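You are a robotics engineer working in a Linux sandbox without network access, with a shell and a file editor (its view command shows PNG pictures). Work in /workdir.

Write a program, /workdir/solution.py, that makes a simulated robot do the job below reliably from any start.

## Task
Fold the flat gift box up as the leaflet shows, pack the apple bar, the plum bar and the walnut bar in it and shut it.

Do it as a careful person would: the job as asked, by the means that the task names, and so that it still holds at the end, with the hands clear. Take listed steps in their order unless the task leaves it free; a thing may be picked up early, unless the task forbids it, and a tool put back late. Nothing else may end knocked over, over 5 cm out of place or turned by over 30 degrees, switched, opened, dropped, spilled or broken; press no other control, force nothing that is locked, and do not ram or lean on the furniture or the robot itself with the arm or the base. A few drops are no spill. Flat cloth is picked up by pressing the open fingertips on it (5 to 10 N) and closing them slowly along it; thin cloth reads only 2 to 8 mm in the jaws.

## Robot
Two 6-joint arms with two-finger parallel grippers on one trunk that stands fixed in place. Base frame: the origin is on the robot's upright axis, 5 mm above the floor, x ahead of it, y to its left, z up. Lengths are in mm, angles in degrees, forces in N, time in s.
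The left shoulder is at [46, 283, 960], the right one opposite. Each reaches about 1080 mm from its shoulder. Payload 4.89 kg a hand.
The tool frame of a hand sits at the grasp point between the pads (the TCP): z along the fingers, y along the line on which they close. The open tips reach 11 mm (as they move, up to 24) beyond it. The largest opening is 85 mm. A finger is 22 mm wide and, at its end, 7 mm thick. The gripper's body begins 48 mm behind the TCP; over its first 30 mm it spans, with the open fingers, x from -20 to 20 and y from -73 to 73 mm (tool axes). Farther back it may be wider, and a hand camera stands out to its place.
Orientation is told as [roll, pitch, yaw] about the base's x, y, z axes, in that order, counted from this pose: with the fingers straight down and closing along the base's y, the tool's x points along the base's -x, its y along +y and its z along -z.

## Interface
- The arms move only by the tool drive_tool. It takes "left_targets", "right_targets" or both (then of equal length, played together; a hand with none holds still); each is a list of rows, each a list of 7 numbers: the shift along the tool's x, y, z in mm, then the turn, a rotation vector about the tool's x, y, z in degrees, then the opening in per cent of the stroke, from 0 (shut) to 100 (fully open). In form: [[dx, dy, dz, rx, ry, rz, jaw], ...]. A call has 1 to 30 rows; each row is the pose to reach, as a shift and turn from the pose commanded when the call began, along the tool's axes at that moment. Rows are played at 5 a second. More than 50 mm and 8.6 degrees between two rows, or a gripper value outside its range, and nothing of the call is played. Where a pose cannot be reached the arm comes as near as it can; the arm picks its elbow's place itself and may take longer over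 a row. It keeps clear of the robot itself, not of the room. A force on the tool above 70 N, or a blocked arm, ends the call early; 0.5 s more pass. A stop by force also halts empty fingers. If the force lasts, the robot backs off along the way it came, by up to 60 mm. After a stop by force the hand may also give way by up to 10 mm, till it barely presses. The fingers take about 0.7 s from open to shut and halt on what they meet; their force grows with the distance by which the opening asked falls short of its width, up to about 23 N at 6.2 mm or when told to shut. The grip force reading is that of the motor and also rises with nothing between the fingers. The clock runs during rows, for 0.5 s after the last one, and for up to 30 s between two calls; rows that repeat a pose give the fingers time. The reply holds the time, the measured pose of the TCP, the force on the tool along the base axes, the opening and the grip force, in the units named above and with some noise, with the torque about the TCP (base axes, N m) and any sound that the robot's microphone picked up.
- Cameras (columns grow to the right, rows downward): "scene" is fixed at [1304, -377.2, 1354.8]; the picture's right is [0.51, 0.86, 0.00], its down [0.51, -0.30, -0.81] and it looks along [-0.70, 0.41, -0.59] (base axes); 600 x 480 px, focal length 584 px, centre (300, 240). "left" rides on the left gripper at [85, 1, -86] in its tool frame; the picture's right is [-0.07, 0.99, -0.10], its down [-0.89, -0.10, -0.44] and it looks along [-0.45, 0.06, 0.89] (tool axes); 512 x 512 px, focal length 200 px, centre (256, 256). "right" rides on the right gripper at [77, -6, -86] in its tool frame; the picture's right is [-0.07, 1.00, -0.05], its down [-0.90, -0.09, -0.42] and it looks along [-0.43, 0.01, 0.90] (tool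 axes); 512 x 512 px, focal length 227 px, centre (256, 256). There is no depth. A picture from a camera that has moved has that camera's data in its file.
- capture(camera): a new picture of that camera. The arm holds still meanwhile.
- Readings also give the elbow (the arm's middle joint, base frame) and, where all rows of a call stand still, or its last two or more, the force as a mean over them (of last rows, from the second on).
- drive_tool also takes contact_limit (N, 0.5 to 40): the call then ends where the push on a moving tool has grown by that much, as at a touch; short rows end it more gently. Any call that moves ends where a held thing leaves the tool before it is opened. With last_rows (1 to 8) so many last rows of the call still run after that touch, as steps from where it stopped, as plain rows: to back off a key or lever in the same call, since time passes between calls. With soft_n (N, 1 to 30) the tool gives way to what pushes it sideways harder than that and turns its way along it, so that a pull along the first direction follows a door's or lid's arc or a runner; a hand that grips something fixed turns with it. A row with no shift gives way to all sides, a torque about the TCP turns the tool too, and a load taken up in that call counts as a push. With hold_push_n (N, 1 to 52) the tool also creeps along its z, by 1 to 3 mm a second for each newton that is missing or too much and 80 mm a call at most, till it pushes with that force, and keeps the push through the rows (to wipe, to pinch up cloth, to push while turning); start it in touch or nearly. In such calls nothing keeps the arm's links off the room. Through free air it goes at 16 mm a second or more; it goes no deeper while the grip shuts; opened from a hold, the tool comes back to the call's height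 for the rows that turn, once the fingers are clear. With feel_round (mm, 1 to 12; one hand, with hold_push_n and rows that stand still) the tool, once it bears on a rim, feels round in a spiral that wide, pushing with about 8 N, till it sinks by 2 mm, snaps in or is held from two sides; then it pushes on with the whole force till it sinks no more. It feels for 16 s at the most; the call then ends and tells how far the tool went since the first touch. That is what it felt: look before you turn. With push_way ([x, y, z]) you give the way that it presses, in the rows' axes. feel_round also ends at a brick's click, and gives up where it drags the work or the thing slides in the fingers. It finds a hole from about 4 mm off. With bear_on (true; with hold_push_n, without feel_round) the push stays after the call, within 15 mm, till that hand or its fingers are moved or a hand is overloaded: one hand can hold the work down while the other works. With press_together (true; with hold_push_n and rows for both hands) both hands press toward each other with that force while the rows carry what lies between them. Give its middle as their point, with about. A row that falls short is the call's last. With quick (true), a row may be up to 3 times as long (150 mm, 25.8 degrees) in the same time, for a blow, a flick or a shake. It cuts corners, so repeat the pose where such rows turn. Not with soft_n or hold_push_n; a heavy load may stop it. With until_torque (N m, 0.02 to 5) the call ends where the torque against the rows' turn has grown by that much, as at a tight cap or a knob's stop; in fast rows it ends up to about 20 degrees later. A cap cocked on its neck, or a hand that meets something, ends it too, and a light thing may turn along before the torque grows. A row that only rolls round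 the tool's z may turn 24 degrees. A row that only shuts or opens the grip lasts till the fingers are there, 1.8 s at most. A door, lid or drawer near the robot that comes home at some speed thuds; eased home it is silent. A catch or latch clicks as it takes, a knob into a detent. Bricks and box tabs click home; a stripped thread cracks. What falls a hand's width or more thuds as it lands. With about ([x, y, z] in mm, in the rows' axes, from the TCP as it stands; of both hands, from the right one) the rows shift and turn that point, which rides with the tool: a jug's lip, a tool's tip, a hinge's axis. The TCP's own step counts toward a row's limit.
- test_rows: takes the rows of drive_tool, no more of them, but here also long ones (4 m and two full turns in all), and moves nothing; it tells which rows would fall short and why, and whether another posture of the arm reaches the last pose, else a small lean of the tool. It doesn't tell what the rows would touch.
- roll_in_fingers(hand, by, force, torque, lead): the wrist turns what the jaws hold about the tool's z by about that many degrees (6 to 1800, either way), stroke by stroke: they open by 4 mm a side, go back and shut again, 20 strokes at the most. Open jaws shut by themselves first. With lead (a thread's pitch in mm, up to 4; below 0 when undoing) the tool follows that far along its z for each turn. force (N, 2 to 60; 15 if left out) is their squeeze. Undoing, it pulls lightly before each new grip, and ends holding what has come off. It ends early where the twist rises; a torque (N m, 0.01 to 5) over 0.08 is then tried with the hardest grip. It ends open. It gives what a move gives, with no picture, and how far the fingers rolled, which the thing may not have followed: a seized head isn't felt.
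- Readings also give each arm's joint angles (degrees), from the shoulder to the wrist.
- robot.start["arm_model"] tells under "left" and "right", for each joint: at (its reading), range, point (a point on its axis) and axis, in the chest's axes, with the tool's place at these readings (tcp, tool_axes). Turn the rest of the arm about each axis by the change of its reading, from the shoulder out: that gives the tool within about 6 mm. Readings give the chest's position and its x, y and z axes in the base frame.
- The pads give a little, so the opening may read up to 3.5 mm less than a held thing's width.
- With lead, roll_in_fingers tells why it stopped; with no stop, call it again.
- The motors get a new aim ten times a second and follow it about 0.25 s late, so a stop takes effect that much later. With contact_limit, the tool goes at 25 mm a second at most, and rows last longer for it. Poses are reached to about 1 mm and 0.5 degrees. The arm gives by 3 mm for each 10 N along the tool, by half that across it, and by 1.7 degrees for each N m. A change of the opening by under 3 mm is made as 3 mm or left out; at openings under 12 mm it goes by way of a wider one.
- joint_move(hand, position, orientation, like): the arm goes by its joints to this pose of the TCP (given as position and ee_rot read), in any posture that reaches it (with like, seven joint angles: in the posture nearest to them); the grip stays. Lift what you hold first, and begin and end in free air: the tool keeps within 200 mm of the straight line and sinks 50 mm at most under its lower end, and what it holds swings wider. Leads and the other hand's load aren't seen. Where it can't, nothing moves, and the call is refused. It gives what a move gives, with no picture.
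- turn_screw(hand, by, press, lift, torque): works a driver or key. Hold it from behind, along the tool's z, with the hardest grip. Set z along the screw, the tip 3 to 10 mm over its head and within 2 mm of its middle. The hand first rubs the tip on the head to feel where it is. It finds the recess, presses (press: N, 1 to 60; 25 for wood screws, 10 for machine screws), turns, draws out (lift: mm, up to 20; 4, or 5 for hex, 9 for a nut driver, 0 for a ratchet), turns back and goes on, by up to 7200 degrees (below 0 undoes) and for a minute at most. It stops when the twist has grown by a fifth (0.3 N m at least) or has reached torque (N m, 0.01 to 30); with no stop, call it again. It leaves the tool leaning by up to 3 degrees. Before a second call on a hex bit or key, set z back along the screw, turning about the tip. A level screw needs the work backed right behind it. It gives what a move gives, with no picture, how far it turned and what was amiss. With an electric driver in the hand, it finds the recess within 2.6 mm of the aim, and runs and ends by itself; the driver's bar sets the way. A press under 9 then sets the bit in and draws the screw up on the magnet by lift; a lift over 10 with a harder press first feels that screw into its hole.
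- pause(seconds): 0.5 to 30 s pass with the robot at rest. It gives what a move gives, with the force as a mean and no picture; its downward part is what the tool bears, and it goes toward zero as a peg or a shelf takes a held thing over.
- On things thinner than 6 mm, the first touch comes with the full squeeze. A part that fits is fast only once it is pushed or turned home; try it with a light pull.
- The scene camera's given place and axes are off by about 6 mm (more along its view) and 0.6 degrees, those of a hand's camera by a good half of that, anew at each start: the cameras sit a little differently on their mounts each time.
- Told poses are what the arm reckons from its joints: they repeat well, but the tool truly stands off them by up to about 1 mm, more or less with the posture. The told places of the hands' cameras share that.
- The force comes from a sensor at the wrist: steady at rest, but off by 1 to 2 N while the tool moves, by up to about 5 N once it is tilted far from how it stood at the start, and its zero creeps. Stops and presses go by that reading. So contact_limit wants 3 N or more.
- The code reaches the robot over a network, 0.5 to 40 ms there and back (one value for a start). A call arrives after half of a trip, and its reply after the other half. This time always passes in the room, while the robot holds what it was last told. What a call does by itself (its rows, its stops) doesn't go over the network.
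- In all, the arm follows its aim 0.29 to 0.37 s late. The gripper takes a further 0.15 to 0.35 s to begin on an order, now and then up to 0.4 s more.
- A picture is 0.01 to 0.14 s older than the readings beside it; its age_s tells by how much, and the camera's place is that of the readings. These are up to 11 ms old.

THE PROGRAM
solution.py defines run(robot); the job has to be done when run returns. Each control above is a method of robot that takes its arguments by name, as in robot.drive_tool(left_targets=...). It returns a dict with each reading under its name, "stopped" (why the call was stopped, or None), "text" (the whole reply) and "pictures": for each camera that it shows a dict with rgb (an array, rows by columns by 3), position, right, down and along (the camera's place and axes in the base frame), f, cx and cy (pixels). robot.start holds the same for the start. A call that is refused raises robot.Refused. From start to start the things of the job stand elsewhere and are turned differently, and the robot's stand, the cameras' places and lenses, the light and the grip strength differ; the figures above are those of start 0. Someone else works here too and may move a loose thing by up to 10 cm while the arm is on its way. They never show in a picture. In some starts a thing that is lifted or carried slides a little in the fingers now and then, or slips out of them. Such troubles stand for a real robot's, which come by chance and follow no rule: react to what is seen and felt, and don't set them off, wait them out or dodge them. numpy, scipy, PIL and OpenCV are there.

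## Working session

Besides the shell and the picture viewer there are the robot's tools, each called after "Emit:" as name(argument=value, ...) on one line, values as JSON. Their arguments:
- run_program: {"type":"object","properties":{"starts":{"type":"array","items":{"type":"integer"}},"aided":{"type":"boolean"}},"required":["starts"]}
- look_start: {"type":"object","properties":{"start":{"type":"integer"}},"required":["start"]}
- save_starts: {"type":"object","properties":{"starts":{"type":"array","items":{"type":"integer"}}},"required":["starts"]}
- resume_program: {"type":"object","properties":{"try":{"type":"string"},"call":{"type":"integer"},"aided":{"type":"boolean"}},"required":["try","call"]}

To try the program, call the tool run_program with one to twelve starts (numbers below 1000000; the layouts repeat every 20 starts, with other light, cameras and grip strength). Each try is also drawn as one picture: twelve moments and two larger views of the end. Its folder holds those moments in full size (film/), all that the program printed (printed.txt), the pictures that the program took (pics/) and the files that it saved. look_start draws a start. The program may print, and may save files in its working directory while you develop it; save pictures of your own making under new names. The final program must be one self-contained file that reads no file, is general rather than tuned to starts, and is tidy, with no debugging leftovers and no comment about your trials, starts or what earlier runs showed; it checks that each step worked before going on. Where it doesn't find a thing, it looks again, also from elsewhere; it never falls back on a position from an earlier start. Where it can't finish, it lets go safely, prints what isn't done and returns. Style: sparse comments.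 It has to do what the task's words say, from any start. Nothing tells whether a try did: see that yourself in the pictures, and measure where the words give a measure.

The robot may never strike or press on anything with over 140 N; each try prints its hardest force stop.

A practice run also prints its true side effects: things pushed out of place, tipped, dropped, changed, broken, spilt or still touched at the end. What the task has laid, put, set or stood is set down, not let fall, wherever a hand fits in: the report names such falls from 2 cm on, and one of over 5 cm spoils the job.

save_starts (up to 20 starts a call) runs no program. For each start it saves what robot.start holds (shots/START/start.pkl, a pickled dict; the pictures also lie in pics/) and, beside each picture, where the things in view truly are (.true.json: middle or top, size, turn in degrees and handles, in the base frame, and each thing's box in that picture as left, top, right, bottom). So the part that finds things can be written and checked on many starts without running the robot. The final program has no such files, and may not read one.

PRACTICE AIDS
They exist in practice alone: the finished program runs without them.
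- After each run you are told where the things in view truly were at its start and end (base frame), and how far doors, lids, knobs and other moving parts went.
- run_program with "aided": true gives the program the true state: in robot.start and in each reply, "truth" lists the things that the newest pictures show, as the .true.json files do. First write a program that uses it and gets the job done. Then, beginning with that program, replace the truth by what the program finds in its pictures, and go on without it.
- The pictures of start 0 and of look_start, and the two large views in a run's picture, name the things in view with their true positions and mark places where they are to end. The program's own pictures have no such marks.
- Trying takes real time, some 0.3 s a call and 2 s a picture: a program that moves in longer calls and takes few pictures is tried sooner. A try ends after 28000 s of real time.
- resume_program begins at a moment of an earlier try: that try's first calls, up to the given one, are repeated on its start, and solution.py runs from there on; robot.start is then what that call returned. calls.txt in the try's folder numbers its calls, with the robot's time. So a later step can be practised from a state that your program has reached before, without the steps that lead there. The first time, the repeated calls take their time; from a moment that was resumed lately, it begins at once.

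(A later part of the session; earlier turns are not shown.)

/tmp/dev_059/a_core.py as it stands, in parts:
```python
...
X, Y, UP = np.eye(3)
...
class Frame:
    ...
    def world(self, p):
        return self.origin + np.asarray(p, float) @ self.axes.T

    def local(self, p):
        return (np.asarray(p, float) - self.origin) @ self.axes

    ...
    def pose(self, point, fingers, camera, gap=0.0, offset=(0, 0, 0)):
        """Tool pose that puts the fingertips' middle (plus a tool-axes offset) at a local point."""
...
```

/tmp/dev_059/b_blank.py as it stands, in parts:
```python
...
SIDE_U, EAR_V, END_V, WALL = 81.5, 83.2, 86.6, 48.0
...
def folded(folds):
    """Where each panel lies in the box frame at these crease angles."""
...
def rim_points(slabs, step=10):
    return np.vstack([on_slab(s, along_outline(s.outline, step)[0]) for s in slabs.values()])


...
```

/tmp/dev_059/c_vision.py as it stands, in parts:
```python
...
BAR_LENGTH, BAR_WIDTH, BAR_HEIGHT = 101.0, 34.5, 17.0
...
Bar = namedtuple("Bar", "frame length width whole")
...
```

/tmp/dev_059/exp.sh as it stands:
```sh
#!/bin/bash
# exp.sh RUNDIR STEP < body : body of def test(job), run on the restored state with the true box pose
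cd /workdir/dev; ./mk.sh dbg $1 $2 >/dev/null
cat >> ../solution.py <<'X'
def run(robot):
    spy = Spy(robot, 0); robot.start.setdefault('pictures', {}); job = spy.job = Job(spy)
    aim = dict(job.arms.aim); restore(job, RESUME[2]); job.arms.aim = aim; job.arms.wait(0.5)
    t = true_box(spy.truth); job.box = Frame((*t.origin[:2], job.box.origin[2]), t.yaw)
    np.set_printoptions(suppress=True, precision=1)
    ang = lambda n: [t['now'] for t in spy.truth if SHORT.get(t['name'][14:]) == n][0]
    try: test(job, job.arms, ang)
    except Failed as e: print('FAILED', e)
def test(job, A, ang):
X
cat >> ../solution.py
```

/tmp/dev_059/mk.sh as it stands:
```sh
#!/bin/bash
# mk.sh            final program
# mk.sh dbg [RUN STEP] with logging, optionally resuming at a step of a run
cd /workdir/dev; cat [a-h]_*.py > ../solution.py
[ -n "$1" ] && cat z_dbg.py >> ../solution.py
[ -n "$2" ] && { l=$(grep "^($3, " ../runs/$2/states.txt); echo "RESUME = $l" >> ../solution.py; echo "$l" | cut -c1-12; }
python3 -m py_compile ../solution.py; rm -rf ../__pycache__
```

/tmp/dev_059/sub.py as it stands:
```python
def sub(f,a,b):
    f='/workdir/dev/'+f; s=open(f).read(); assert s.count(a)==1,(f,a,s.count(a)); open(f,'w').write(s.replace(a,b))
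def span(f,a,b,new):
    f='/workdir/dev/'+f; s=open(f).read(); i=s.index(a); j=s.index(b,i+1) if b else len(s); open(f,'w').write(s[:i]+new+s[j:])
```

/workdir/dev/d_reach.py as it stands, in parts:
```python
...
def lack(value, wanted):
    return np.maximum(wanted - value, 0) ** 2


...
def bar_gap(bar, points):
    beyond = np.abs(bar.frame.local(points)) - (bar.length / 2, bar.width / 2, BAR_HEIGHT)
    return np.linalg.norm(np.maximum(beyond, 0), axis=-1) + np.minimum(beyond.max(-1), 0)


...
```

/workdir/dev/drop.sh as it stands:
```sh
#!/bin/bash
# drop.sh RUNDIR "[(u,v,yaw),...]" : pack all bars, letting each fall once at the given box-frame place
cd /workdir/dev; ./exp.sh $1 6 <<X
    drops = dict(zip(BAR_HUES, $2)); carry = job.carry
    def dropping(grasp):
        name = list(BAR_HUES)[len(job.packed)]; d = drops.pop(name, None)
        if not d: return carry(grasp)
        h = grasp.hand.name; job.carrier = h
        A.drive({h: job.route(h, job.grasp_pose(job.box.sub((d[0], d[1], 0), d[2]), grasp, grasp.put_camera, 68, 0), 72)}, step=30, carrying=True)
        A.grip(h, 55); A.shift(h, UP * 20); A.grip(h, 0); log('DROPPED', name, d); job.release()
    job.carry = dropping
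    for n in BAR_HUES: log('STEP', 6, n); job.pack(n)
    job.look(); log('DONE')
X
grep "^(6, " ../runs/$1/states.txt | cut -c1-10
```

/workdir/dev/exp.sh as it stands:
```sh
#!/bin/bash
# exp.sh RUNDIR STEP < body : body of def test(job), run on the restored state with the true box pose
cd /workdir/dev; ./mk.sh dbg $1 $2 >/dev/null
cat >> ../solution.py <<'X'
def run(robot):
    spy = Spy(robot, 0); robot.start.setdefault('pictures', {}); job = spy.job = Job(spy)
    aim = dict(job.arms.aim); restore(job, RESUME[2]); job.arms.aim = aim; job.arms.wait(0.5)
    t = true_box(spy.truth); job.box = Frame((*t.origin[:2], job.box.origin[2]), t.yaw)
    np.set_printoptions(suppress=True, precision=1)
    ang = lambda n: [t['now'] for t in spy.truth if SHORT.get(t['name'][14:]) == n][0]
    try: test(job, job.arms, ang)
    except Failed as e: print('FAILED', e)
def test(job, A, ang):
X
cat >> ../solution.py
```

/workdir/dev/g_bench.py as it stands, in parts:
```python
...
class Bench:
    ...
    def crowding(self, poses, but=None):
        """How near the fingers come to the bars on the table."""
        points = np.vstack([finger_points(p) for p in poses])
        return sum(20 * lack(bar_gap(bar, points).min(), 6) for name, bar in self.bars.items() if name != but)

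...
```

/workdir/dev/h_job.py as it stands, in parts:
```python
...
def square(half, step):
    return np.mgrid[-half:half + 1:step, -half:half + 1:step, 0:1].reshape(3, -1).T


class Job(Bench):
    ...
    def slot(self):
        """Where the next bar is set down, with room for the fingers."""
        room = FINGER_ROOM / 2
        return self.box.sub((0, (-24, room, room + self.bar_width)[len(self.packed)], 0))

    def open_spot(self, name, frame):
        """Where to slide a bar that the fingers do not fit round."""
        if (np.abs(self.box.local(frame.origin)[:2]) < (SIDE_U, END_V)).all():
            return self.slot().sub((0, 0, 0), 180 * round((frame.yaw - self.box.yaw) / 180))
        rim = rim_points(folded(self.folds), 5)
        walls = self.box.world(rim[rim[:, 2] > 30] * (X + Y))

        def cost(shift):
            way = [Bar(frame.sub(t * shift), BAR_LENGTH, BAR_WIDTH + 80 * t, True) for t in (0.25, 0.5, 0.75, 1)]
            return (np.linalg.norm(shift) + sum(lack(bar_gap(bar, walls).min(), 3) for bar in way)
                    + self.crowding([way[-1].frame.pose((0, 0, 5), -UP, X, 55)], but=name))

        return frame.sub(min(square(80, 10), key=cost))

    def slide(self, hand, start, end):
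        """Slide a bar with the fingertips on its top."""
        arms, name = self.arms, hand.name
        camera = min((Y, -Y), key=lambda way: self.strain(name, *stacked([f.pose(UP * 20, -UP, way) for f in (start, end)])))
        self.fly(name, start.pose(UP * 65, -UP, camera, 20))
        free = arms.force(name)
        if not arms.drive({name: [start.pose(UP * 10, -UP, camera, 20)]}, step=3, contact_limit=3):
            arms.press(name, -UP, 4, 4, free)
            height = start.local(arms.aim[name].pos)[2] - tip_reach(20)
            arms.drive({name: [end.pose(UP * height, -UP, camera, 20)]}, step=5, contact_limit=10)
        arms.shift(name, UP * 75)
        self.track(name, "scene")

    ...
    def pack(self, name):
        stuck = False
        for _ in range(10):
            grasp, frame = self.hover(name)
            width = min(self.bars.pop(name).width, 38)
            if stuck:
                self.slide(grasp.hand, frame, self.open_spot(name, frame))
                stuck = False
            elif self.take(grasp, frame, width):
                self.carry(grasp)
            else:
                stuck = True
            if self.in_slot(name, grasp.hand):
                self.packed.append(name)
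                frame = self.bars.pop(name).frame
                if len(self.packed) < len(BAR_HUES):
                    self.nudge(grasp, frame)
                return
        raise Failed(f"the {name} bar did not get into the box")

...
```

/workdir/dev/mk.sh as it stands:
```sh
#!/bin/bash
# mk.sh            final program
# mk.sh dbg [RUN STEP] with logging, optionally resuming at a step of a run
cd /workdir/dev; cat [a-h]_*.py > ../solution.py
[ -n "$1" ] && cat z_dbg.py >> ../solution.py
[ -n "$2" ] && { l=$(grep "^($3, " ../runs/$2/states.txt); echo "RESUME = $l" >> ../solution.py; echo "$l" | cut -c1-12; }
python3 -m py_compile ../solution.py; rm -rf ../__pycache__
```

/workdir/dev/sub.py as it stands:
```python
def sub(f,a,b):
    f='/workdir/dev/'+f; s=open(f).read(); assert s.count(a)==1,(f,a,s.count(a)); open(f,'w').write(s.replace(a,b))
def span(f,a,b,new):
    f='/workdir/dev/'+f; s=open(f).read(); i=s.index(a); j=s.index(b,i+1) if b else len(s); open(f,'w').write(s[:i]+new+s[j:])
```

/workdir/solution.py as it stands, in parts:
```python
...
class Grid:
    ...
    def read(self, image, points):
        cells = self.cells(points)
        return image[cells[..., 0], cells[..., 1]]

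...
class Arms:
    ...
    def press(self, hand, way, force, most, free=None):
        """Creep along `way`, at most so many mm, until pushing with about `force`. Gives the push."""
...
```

```bash
cd /workdir; dev/st 063_start68 6 130 150 | grep -v 'release\|in_slot'
```

```text
STEP 6 apple
6 hover 508s r(-213,-78,89) F(0,-0,-0) g75 |
7 hover cap right | FW=89
   spot_bar apple 95x33 (-1,1,0)
8 take 510s r(-210,-78,59) F(0,-0,0) g47 |
9 take 513s r(-210,-77,4) F(0,-0,0) g47 |
10 take 514s r(-210,-77,2) F(0,-0,0) g32 |
11 pack 517s r(-111,0,73) F(0,-0,-1) g32 | a(-111,1,79,-90d)
12 pack 519s r(-111,0,76) F(0,-0,-0) g56 | a(-113,2,9,-89d)
13 pack 520s r(-111,-0,97) F(0,-0,-0) g56 |
14 pack 522s r(-111,0,93) F(0,-0,-1) |
DROPPED apple (-112, 0, 90)
   spot_bar apple 94x33 (-1,-0,0)
18 hover 527s r(-112,-0,92) F(0,0,-0) g75 |
   spot_bar apple 93x31 (-3,0,0)
20 take 529s r(-113,-1,63) F(0,-0,-0) g46 |
21 take 531s r(-113,-1,43) F(0,0,0) g46 | stopped in row 6 (right hand): the force on the tool changed by as much as was asked; the commanded pose now
22 take 532s r(-113,-2,44) F(0,-0,-0) g46 |
23 take 533s r(-113,-1,44) F(0,-0,-0) g46 |
24 take 534s r(-113,-1,124) F(0,-0,-1) g46 |
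   spot_bar apple 94x32 (-2,0,0)
27 hover 538s r(-113,-1,92) F(-0,-0,-0) g75 |
   spot_bar apple 94x31 (-3,0,0)
29 slide 542s r(-113,-1,68) F(-0,-0,-0) g20 |
30 slide 546s r(-114,-1,17) F(0,-0,0) g20 | stopped in row 19 (right hand): the force on the tool changed by as much as was asked; the commanded pose 
31 slide 547s r(-114,-1,17) F(0,-0,2) g20 |
32 slide 548s r(-114,-1,17) F(1,-1,5) g20 |
33 slide 550s r(-143,-1,17) F(2,-1,5) g20 | a(-143,2,9,-89d)
34 slide 551s r(-144,-1,90) F(0,-0,-1) g20 |
35 track cap right | LFE=90
   agreement 0.94
   track 1.0 err(-0'1,0'8,0'1,-0'1)
   spot_bar apple 91x33 (-0,-1,-0)
39 hover 557s r(-142,2,93) F(0,-0,-0) g75 |
   spot_bar apple 93x32 (-3,0,0)
41 take 559s r(-143,0,63) F(0,-0,-0) g46 |
42 take 562s r(-143,0,7) F(0,-0,-0) g46 |
43 take 564s r(-143,0,6) F(0,-0,0) g32 |
44 carry 568s r(0,-23,74) F(0,-0,-1) g32 | a(3,-24,77,-179d)
   agreement 0.77
   track 0.6 err(0'2,0'4,0'1,-0'1)
47 carry 570s r(-0,-23,18) F(0,0,-1) g32 | a(3,-24,21,-179d)
48 carry 571s r(-0,-23,9) F(0,-0,0) g32 | a(3,-24,12,-179d)
   spot_bar apple 95x32 (-1,0,0)
53 nudge 578s r(1,16,42) F(0,-0,-0) |
54 nudge 580s r(1,16,8) F(0,-0,0) |
55 nudge 582s r(1,-7,8) F(0,-0,-0) | a(3,-39,12,179d)
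56 nudge 584s r(0,-8,90) F(0,-0,-0) |
   agreement 0.87
   track 0.9 err(0'4,0'7,0'1,-0'2)
STEP 6 plum
59 hover 587s r(-206,264,90) F(0,-0,-0) g75 |
   spot_bar plum 94x32 (-1,-0,0)
61 take 589s r(-208,263,60) F(0,-0,-0) g46 |
62 take 592s r(-208,263,5) F(0,-0,-0) g46 |
63 take 594s r(-208,263,3) F(0,-0,-0) g32 |
64 pack 598s r(29,49,74) F(-0,-0,-1) g32 | p(30,51,80,-140d)
65 pack 599s r(29,49,77) F(-0,-0,-0) g56 | p(32,46,12,-151d) RBE=84
66 pack 600s r(29,49,97) F(0,-0,-0) g56 |
67 pack 602s r(29,49,93) F(0,-0,-1) |
DROPPED plum (30, 50, 40)
   spot_bar plum 94x32 (-0,0,0)
72 hover 615s l(31,44,93) F(-0,-0,-1) g76 |
   spot_bar plum 90x31 (1,-0,0)
74 take 618s l(33,45,62) F(-0,-0,-0) g44 |
75 take 621s l(33,45,8) F(-0,-0,-0) g44 |
76 take 622s l(33,45,6) F(-1,-1,-0) g32 |
77 carry 625s l(0,8,73) F(-0,-0,-1) g32 | p(-1,8,79,180d)
78 track cap left | RFE=90
   agreement 0.77
   track 2.6 err(-1'2,0'2,0'1,0'1)
80 carry 627s l(0,8,17) F(-0,-0,-1) g32 | B(-1,0,1,-0d) p(-1,8,23,180d)
81 carry 628s l(0,8,8) F(-0,-0,-0) g32 | p(-1,8,14,180d)
   spot_bar plum 93x31 (2,0,0)
86 nudge 635s l(1,48,42) F(-0,-0,-0) |
87 nudge 637s l(1,48,8) F(-0,-1,-1) |
88 nudge 640s l(1,23,8) F(-0,-0,-1) | p(-1,-8,12,180d)
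89 nudge 641s l(1,23,90) F(-0,-0,-1) |
   agreement 0.95
   track 0.5 err(-0'9,0'6,0'1,0'1)
STEP 6 walnut
93 hover 651s r(-204,93,90) F(0,-0,-0) g75 |
   spot_bar walnut 96x34 (1,0,-0)
95 take 653s r(-207,92,60) F(0,-0,-0) g48 |
96 take 656s r(-207,91,4) F(0,-0,-0) g48 |
97 take 658s r(-207,91,2) F(0,0,0) g32 |
98 pack 662s r(-10,-14,73) F(-0,-0,-1) g32 | w(-11,-15,80,15d)
99 pack 664s r(-10,-14,77) F(-0,0,-0) g56 | w(-11,-19,30,12d)
100 pack 665s r(-10,-15,97) F(0,0,-0) g56 |
101 pack 667s r(-10,-15,93) F(0,-0,-0) |
DROPPED walnut (-10, -15, 15)
   spot_bar walnut 103x37 (-6,-1,1)
105 hover 676s r(-16,-21,93) F(0,0,0) g75 |
   spot_bar walnut 109x37 (8,0,1)
107 hover 678s r(-2,-16,93) F(-0,-0,-0) g75 |
   spot_bar walnut 106x36 (7,-0,0)
109 take 680s r(-2,-17,63) F(-0,0,-0) g50 |
110 take 682s r(-2,-17,20) F(0,-0,1) g50 | stopped in row 11 (right hand): the force on the tool changed by as much as was asked; the commanded pose n
111 take 683s r(-2,-17,21) F(0,-0,-0) g50 |
112 take 685s r(-3,-17,21) F(0,-1,4) g32 |
113 carry 687s r(0,41,73) F(0,-0,-1) g32 | w(-7,41,83,-0d)
   agreement 0.76
   track 1.5 err(0'4,-0'1,0'1,-0'0)
116 carry 689s r(0,42,17) F(0,-0,-0) g32 | B(0,-0,1,-0d) w(-7,42,27,-0d,tilt1)
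117 carry 690s r(0,42,8) F(0,-0,-0) g32 | w(-7,42,18,-0d,tilt1)
   spot_bar walnut 94x34 (-0,0,0)
DONE
```

```bash
cd /workdir/dev; ./drop.sh 060_start68 "[(-95,10,10),(60,10,90),(-68,-20,0)]"
```

```text
(6, 284, {
```

Emit:
resume_program(try="060_start68", call=284, aided=true)

```text
start 68: the program ran to its end; ended at 716 s after 133 calls; force stops 0; side effects: apple bar was let fall 2 cm into its place; picture: runs/064_start68/film.png
truly, at the start (base frame, mm): flat gift box middle [423.0, -217.0, 748.0], turned -105.0 degrees; apple bar middle [453.0, 5.0, 756.0], turned 150.0 degrees; flat gift box inside top [425.0, -218.0, 750.0], turned -105.0 degrees; plum bar middle [786.0, -59.0, 756.0], turned 142.0 degrees; walnut bar middle [618.0, -29.0, 756.0], turned -169.0 degrees; leaflet middle [599.0, 164.0, 879.0], turned -16.0 degrees; flat gift box right lid wing middle [610.0, -366.0, 748.0], turned to 0.0 degrees (shut 90.0, open 0.0); flat gift box lid middle [632.0, -273.0, 748.0], turned to 0.0 degrees (shut 90.0, open 0.0); flat gift box right back ear middle [502.0, -348.0, 748.0], turned to 0.0 degrees (shut 90.0, open 0.0); flat gift box lid flap middle [729.0, -299.0, 748.0], turned to 0.0 degrees (shut 90.0, open 0.0); flat gift box back wall middle [530.0, -246.0, 748.0], turned to -0.0 degrees (shut 90.0, open 0.0); flat gift box left lid wing middle [660.0, -182.0, 748.0], turned to 0.0 degrees (shut 90.0, open 0.0); flat gift box right side middle [396.0, -319.0, 748.0], turned to 0.0 degrees (shut 90.0, open 0.0); flat gift box left back ear middle [557.0, -144.0, 748.0], turned to 0.0 degrees (shut 90.0, open 0.0); flat gift box left side middle [450.0, -115.0, 748.0], turned to 0.0 degrees (shut 90.0, open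 0.0); flat gift box left front ear middle [342.0, -86.0, 748.0], turned to -0.0 degrees (shut 90.0, open 0.0)
truly, at the end (base frame, mm): flat gift box middle [412.0, -214.0, 748.0], turned -11.0 degrees; apple bar middle [394.0, -251.0, 759.0], turned 167.0 degrees; flat gift box inside top [412.0, -213.0, 750.0], turned -11.0 degrees; plum bar middle [476.0, -218.0, 759.0], turned -101.0 degrees; walnut bar middle [618.0, -29.0, 756.0], turned -169.0 degrees; flat gift box wall top middle [396.0, -296.0, 796.0], turned to 90.3 degrees (shut 90.0, open 0.0); leaflet middle [599.0, 164.0, 879.0], turned -16.0 degrees; flat gift box lid flap middle [468.0, 81.0, 776.0], turned to 78.6 degrees (shut 90.0, open 0.0); flat gift box inner wall middle [397.0, -293.0, 773.0], turned to 88.9 degrees (shut 90.0, open 0.0); flat gift box front wall middle [395.0, -300.0, 772.0], turned to 89.4 degrees (shut 90.0, open 0.0); flat gift box right side middle [492.0, -230.0, 772.0], turned to 89.5 degrees (shut 90.0, open 0.0); flat gift box left lid wing middle [374.0, 16.0, 772.0], turned to 79.2 degrees (shut 90.0, open 0.0); flat gift box right lid wing middle [532.0, -15.0, 772.0], turned to 79.8 degrees (shut 90.0, open 0.0); flat gift box lid middle [452.0, -2.0, 754.0], turned to -1.8 degrees (shut 90.0, open 0.0); flat gift box left side middle [332.0, -199.0, 772.0], turned to 90.3 degrees (shut 90.0, open 0.0); flat gift box right back ear middle [481.0, -143.0, 773.0], turned to 90.6 degrees (shut 90.0, open 0.0)
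truly, parts that move: flat gift box right lid wing turns from 90 (shut) to 0 (open) degrees: 0 at the start, 0 to 80 on the way, 79.8 at the end; flat gift box lid turns from 90 (shut) to 0 (open) degrees: 0 at the start, -1.8 to 0 on the way, -1.8 at the end; flat gift box right back ear turns from 90 (shut) to 0 (open) degrees: 0 at the start, 0 to 90.6 on the way, 90.6 at the end; flat gift box lid flap turns from 90 (shut) to 0 (open) degrees: 0 at the start, 0 to 78.7 on the way, 78.6 at the end; flat gift box back wall turns from 90 (shut) to 0 (open) degrees: -0 at the start, -0 to 3.6 on the way, 3.6 at the end; flat gift box left lid wing turns from 90 (shut) to 0 (open) degrees: 0 at the start, 0 to 79.3 on the way, 79.2 at the end; flat gift box right side turns from 90 (shut) to 0 (open) degrees: 0 at the start, 0 to 90.3 on the way, 89.5 at the end; flat gift box left back ear turns from 90 (shut) to 0 (open) degrees: 0 at the start, 0 to 91.3 on the way, 91.3 at the end
FAILED the box is lost from sight
```

```bash
cd /workdir; cat runs/064_start68/printed.txt; dev/st 064_start68 6 200 130 | grep 'STEP\|DROP\|DONE\|FAIL\|spot_bar\|stopped\| [apwB](\|slide'
```

```text
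FAILED the box is lost from sight
STEP 6 apple
   spot_bar apple 95x33 (-1,1,0)
11 pack 518s r(-94,9,73) F(0,-0,-1) g32 | a(-93,10,79,-170d)
12 pack 519s r(-94,9,77) F(0,-0,-0) g56 | a(-103,4,40,-170d,tilt46)
DROPPED apple (-95, 10, 10)
   spot_bar apple 101x40 (11,-0,1)
   spot_bar apple 115x43 (17,2,4)
21 take 531s r(-85,7,48) F(0,-0,0) g52 | stopped in row 5 (right hand): the force on the tool changed by as much as was asked; the
   spot_bar apple 105x41 (13,-1,2)
   spot_bar apple 101x34 (10,-1,5)
   spot_bar apple 101x34 (10,-1,5)
   spot_bar apple 97x43 (10,3,3)
34 slide 554s l(-93,8,69) F(-0,0,3) g20 | a(-120,3,41,-179d,tilt27)
35 slide 555s l(-93,9,69) F(-0,-0,-0) g20 | B(5,-0,1,-0d) a(-119,2,33,-179d,tilt33) stopped in row 3 (left hand): the force on the
36 slide 556s l(-93,8,66) F(-0,0,-0) g20 |
37 slide 557s l(-93,9,65) F(-0,-0,-0) g20 |
38 slide 561s l(-172,-1,64) F(-0,-0,-0) g20 |
39 slide 562s l(-173,-0,140) F(-0,-0,-0) g20 |
42 in_slot 564s l(-177,1,150) F(-1,-0,-0) g76 | B(0,3,1,-0d)
   spot_bar apple 105x40 (7,4,-11)
   spot_bar apple 116x42 (12,0,-0)
49 take 578s r(-112,5,5) F(0,-0,-0) g33 | a(-126,6,32,-179d,tilt33)
50 carry 581s r(-0,-23,73) F(0,-0,-1) g33 | a(-14,-24,100,180d,tilt33)
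53 carry 583s r(-0,-23,17) F(0,-0,-0) g33 | B(0,1,1,-0d) a(-14,-23,44,180d,tilt32)
54 carry 584s r(-0,-23,8) F(0,-0,0) g33 | a(-14,-23,35,180d,tilt32)
55 release 586s r(-0,-23,9) F(0,-0,-0) g40 | a(-9,-24,12,180d)
   spot_bar apple 93x32 (-0,0,0)
61 nudge 596s r(-8,-8,8) F(0,-0,-0) | a(-10,-40,12,179d)
STEP 6 plum
   spot_bar plum 95x32 (1,-0,0)
71 pack 616s r(60,10,73) F(0,0,-0) g32 | p(60,8,79,-90d)
72 pack 618s r(59,10,77) F(0,-0,-0) g56 | p(62,9,12,-89d)
DROPPED plum (60, 10, 90)
   spot_bar plum None
   spot_bar plum None
   spot_bar plum 94x33 (0,0,0)
   spot_bar plum 96x31 (0,0,-0)
92 take 654s r(61,10,3) F(0,-0,-0) g34 | B(-4,-1,1,1d) a(-12,-40,12,180d)
93 carry 658s r(0,9,73) F(0,-0,-2) g34 | B(10,-55,69,90d,tilt1) a(49,-66,79,-92d,tilt1) p(1,8,81,-0d,tilt1) RS=89 BW=3
99 carry 661s r(-0,9,17) F(0,-0,-2) g34 | B(9,-56,13,90d,tilt1) a(48,-66,24,-92d,tilt1) p(1,8,25,-0d,tilt1)
100 carry 662s r(-0,9,8) F(0,0,-1) g34 | B(9,-55,4,90d,tilt1) a(48,-66,14,-92d,tilt1) p(1,8,16,-0d,tilt1)
101 release 664s r(-0,9,9) F(0,0,-0) g42 | B(9,-56,1,90d) a(48,-66,12,-92d) p(1,8,12,-0d)
   spot_bar plum 92x30 (-0,-1,0)
107 nudge 674s r(0,26,8) F(0,-0,-0) | B(9,-75,1,90d) a(48,-86,12,-92d) p(0,-11,12,-0d)
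```

```bash
cd /workdir/dev && python3 - <<'E'
import sys; sys.dont_write_bytecode=True
from sub import *
span('h_job.py','    def open_spot(self','    def slide(self','''    def wall_gap(self, frame, length, width):
        """The room between a rectangle on the table and the standing card."""
        rim = rim_points(folded(self.folds))
        return bar_gap(Bar(frame, length, width, True), self.box.world(rim[rim[:, 2] > 30] * (X + Y))).min()

    def open_spot(self, name, frame):
        """Where to slide a bar that the fingers do not fit round."""
        def cost(shift):
            return (np.linalg.norm(shift) + self.crowding([frame.pose(shift + UP * 5, -UP, X, 55)], but=name)
                    + sum(lack(self.wall_gap(frame.sub(t * shift), BAR_LENGTH, BAR_WIDTH + 80 * t), 3) for t in (0.3, 0.6, 1)))

        if (np.abs(self.box.local(frame.origin)[:2]) < (SIDE_U, END_V)).all():
            return self.slot().sub((0, 0, 0), 180 * round((frame.yaw - self.box.yaw) / 180))
        return frame.sub(min(square(75, 15), key=cost))

''')
sub('h_job.py','            if stuck:\n','            if stuck or self.wall_gap(frame, 55, 80) < 0:\n')
sub('h_job.py','start.pose(UP * 65, -UP, camera, 20)','start.pose(UP * 90, -UP, camera, 20)')
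E
./drop.sh 060_start68 "[(-70,-10,10),(60,10,90),(45,230,80)]"
```

```text
(6, 284, {
```

Emit:
resume_program(try="060_start68", call=284, aided=true)

```text
start 68: the program ran to its end; ended at 915 s after 240 calls; force stops 0; side effects: apple bar was let fall 2 cm into its place; picture: runs/065_start68/film.png
truly, at the start (base frame, mm): flat gift box middle [423.0, -217.0, 748.0], turned -105.0 degrees; apple bar middle [453.0, 5.0, 756.0], turned 150.0 degrees; flat gift box inside top [425.0, -218.0, 750.0], turned -105.0 degrees; plum bar middle [786.0, -59.0, 756.0], turned 142.0 degrees; walnut bar middle [618.0, -29.0, 756.0], turned -169.0 degrees; leaflet middle [599.0, 164.0, 879.0], turned -16.0 degrees; flat gift box right lid wing middle [610.0, -366.0, 748.0], turned to 0.0 degrees (shut 90.0, open 0.0); flat gift box lid middle [632.0, -273.0, 748.0], turned to 0.0 degrees (shut 90.0, open 0.0); flat gift box right back ear middle [502.0, -348.0, 748.0], turned to 0.0 degrees (shut 90.0, open 0.0); flat gift box lid flap middle [729.0, -299.0, 748.0], turned to 0.0 degrees (shut 90.0, open 0.0); flat gift box back wall middle [530.0, -246.0, 748.0], turned to -0.0 degrees (shut 90.0, open 0.0); flat gift box left lid wing middle [660.0, -182.0, 748.0], turned to 0.0 degrees (shut 90.0, open 0.0); flat gift box right side middle [396.0, -319.0, 748.0], turned to 0.0 degrees (shut 90.0, open 0.0); flat gift box left back ear middle [557.0, -144.0, 748.0], turned to 0.0 degrees (shut 90.0, open 0.0); flat gift box left side middle [450.0, -115.0, 748.0], turned to 0.0 degrees (shut 90.0, open 0.0); flat gift box left front ear middle [342.0, -86.0, 748.0], turned to -0.0 degrees (shut 90.0, open 0.0)
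truly, at the end (base frame, mm): flat gift box middle [489.0, -215.0, 748.0], turned -101.0 degrees; apple bar middle [451.0, -197.0, 759.0], turned 78.0 degrees; flat gift box inside top [491.0, -215.0, 750.0], turned -101.0 degrees; plum bar middle [481.0, -213.0, 759.0], turned -101.0 degrees; walnut bar middle [530.0, -222.0, 759.0], turned 79.0 degrees; flat gift box right back ear middle [560.0, -283.0, 772.0], turned to 90.6 degrees (shut 90.0, open 0.0); flat gift box left back ear middle [580.0, -176.0, 772.0], turned to 91.3 degrees (shut 90.0, open 0.0); flat gift box right side middle [474.0, -294.0, 772.0], turned to 90.3 degrees (shut 90.0, open 0.0); flat gift box left side middle [504.0, -134.0, 772.0], turned to 90.0 degrees (shut 90.0, open 0.0); flat gift box back wall middle [598.0, -235.0, 748.0], turned to 0.3 degrees (shut 90.0, open 0.0); flat gift box wall top middle [407.0, -199.0, 796.0], turned to 90.3 degrees (shut 90.0, open 0.0); flat gift box inner wall middle [411.0, -200.0, 773.0], turned to 88.9 degrees (shut 90.0, open 0.0); flat gift box front wall middle [404.0, -198.0, 772.0], turned to 89.4 degrees (shut 90.0, open 0.0); flat gift box right front ear middle [397.0, -250.0, 772.0], turned to 89.6 degrees (shut 90.0, open 0.0); flat gift box lid middle [702.0, -255.0, 748.0], turned to -0.3 degrees (shut 90.0, open 0.0); flat gift box right lid wing middle [690.0, -334.0, 767.0], turned to 79.9 degrees (shut 90.0, open 0.0)
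truly, parts that move: flat gift box right lid wing turns from 90 (shut) to 0 (open) degrees: 0 at the start, 0 to 80 on the way, 79.9 at the end; flat gift box lid turns from 90 (shut) to 0 (open) degrees: 0 at the start, -1.2 to 0 on the way, -0.3 at the end; flat gift box right back ear turns from 90 (shut) to 0 (open) degrees: 0 at the start, 0 to 90.6 on the way, 90.6 at the end; flat gift box lid flap turns from 90 (shut) to 0 (open) degrees: 0 at the start, 0 to 78.7 on the way, 78.6 at the end; flat gift box back wall turns from 90 (shut) to 0 (open) degrees: -0 at the start, -0 to 2.2 on the way, 0.3 at the end; flat gift box left lid wing turns from 90 (shut) to 0 (open) degrees: 0 at the start, 0 to 79.3 on the way, 79.3 at the end; flat gift box right side turns from 90 (shut) to 0 (open) degrees: 0 at the start, 0 to 90.3 on the way, 90.3 at the end; flat gift box left back ear turns from 90 (shut) to 0 (open) degrees: 0 at the start, 0 to 91.3 on the way, 91.3 at the end
```

```bash
cd /workdir; dev/st 065_start68 6 300 130 | grep 'STEP\|DROP\|DONE\|FAIL\|spot_bar\|stopped\| [apwB](\|slide'
```

```text
STEP 6 apple
   spot_bar apple 95x33 (-1,1,0)
11 pack 518s r(-69,-10,73) F(0,-0,-1) g32 | a(-68,-10,79,-170d)
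12 pack 519s r(-69,-10,77) F(-0,-0,-0) g56 | a(-46,-4,37,-166d,tilt34)
DROPPED apple (-70, -10, 10)
   spot_bar apple None
   spot_bar apple None
   spot_bar apple None
   spot_bar apple 101x34 (-17,-16,-21)
   spot_bar apple 101x34 (-12,-1,3)
   spot_bar apple None
   spot_bar apple None
   spot_bar apple None
   spot_bar apple 101x34 (-17,-16,-21)
   spot_bar apple 101x34 (-21,1,-3)
   spot_bar apple 101x34 (-15,2,3)
61 slide 607s r(-60,-4,89) F(0,-0,-0) g20 |
62 slide 609s r(-60,-4,69) F(0,-0,-0) g20 | stopped in row 9 (right hand): the force on the tool changed by as much as was asked; 
63 slide 610s r(-60,-4,69) F(0,-0,2) g20 |
64 slide 613s r(-0,-23,68) F(0,0,-0) g20 | a(-43,-4,36,-166d,tilt32)
65 slide 614s r(0,-24,142) F(0,-0,-0) g20 |
   spot_bar apple 101x34 (-4,7,15)
   spot_bar apple 101x34 (-8,1,3)
   spot_bar apple None
   spot_bar apple None
   spot_bar apple None
   spot_bar apple 101x34 (-14,-16,-21)
   spot_bar apple 89x43 (0,7,4)
   spot_bar apple None
   spot_bar apple None
   spot_bar apple None
   spot_bar apple 101x34 (-14,-16,-21)
   spot_bar apple 95x41 (-3,3,3)
   spot_bar apple 88x42 (1,-2,3)
119 take 711s r(-41,-6,3) F(0,-0,2) g32 | a(-41,-7,36,-170d,tilt33)
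120 carry 713s r(-0,-24,73) F(-0,-0,-1) g32 | a(0,-24,106,180d,tilt33)
123 carry 715s r(-0,-23,17) F(-0,-0,-0) g32 | a(0,-24,50,180d,tilt33)
124 carry 717s r(-0,-23,8) F(-0,0,-1) g32 | a(0,-24,41,180d,tilt33)
125 release 718s r(-0,-23,9) F(-0,0,-0) g38 | a(-8,-24,12,-179d)
   spot_bar apple 93x32 (0,-0,0)
131 nudge 728s r(-7,-7,8) F(-0,-0,-0) | a(-8,-39,12,179d)
STEP 6 plum
   spot_bar plum 95x32 (1,-1,0)
141 pack 750s r(59,9,73) F(0,0,-0) g32 | p(60,8,78,-91d)
142 pack 751s r(59,9,77) F(0,0,-0) g56 | p(60,8,12,-86d)
DROPPED plum (60, 10, 90)
   spot_bar plum None
   spot_bar plum None
   spot_bar plum 94x35 (0,-0,0)
   spot_bar plum 95x32 (1,0,1)
160 slide 780s r(59,9,89) F(0,0,-1) g20 |
161 slide 786s r(59,10,20) F(0,-0,0) g20 | stopped in row 26 (right hand): the force on the tool changed by as much as was asked; 
162 slide 787s r(59,9,20) F(1,0,2) g20 |
163 slide 790s r(8,7,20) F(-0,0,-0) g20 | p(36,11,12,-60d) stopped in row 12 (right hand): the force on the tool changed by as muc
164 slide 791s r(8,7,95) F(0,0,-1) g20 |
   spot_bar plum 93x32 (-0,0,0)
   spot_bar plum 95x32 (-1,0,0)
172 slide 808s r(36,11,92) F(0,-0,-0) g20 |
173 slide 814s r(36,12,20) F(0,0,0) g20 | stopped in row 27 (right hand): the force on the tool changed by as much as was asked; t
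174 slide 814s r(36,12,20) F(0,0,2) g20 |
175 slide 816s r(27,12,20) F(0,-0,-0) g20 | p(32,11,12,-54d) stopped in row 4 (right hand): the force on the tool changed by as mu
176 slide 817s r(27,12,95) F(0,0,-0) g20 |
   spot_bar plum 92x35 (0,-2,-0)
   spot_bar plum 94x32 (1,0,0)
185 take 829s r(32,10,6) F(0,-0,0) g32 | a(-10,-40,12,179d)
186 carry 832s r(0,9,73) F(0,0,-0) g32 | p(-0,9,79,-0d)
189 carry 834s r(0,9,17) F(0,0,-0) g32 | p(-0,10,23,0d)
190 carry 835s r(0,9,7) F(0,0,-1) g32 | p(-0,10,13,0d)
   spot_bar plum 93x32 (-0,-0,0)
197 nudge 846s r(0,24,8) F(0,0,-0) | p(-0,-7,12,1d)
STEP 6 walnut
   spot_bar walnut 97x33 (0,0,-0)
205 take 858s r(-205,92,2) F(0,0,-0) g32 | w(-205,93,9,-68d)
206 pack 863s r(46,230,73) F(0,-0,-0) g32 | w(47,230,80,80d)
207 pack 864s r(46,230,76) F(-0,0,-0) g56 | w(48,229,12,80d) BW=0
DROPPED walnut (45, 230, 80)
   spot_bar walnut 94x35 (1,0,-0)
   spot_bar walnut 97x34 (-1,0,0)
215 slide 881s r(48,227,93) F(0,-0,-0) g20 |
216 slide 887s r(49,227,20) F(0,0,0) g20 | LID=-0 stopped in row 27 (right hand): the force on the tool changed by as much as was 
217 slide 888s r(48,227,20) F(0,0,2) g20 |
218 slide 890s r(14,218,20) F(1,0,2) g20 | w(13,222,12,94d)
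219 slide 891s r(14,218,94) F(-0,-0,-1) g20 |
   spot_bar walnut 95x37 (0,-2,0)
   spot_bar walnut 97x33 (-0,0,0)
229 carry 908s r(-0,42,74) F(0,0,-1) g32 | w(-1,42,80,180d)
232 carry 909s r(0,42,17) F(0,0,-0) g32 | w(-1,42,23,180d)
233 carry 911s r(-0,42,8) F(0,-0,-0) g32 | w(-1,42,14,180d)
234 release 912s r(-0,42,9) F(0,-0,-0) g38 | w(-1,42,12,180d)
   spot_bar walnut 96x34 (0,-0,0)
DONE
```

```bash
cd /workdir/dev && python3 - <<'E'
import sys; sys.dont_write_bytecode=True
from sub import *
sub('h_job.py','arms.press(name, -UP, 4, 4, free)','arms.press(name, -UP, 5.5, 4, free)')
E
./mk.sh; cd ..; wc -l solution.py; python3 -m pyflakes solution.py 2>&1 | head; awk 'length>130' solution.py | wc -l; python3 - <<'E'
import re,ast,collections
s=open('/workdir/solution.py').read(); t=ast.parse(s)
names=[n.name for n in ast.walk(t) if isinstance(n,(ast.FunctionDef,ast.ClassDef))]+[x.id for n in t.body if isinstance(n,ast.Assign) for x in ast.walk(n.targets[0]) if isinstance(x,ast.Name)]
print([n for n in names if len(re.findall(r'\b'+n+r'\b',s))<2])
for f in ast.walk(t):
    if isinstance(f,ast.FunctionDef):
        st={x.id for x in ast.walk(f) if isinstance(x,ast.Name) and isinstance(x.ctx,ast.Store)}|{a.arg for a in f.args.args}
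        ld={x.id for x in ast.walk(f) if isinstance(x,ast.Name) and isinstance(x.ctx,ast.Load)}
        u=st-ld-{'_','self'}
        if u: print(f.name,u)
E
grep -n '#' solution.py | grep -v -- '-----'
```

```text
1563 solution.py
python3.13: No module named pyflakes
0
['run']
is_pale {'green'}
agreement {'share'}
bar_maps {'coloured', 'pale', 'ground'}
best_place {'cost'}
tinted {'light'}
100:# Box frame: u across the base, v from the front wall toward the lid, w up from the table.
642:                # Card that springs away from empty fingers stops both arms like a lost load.
850:        # A tightly folded arm is not to bear on the table.
```

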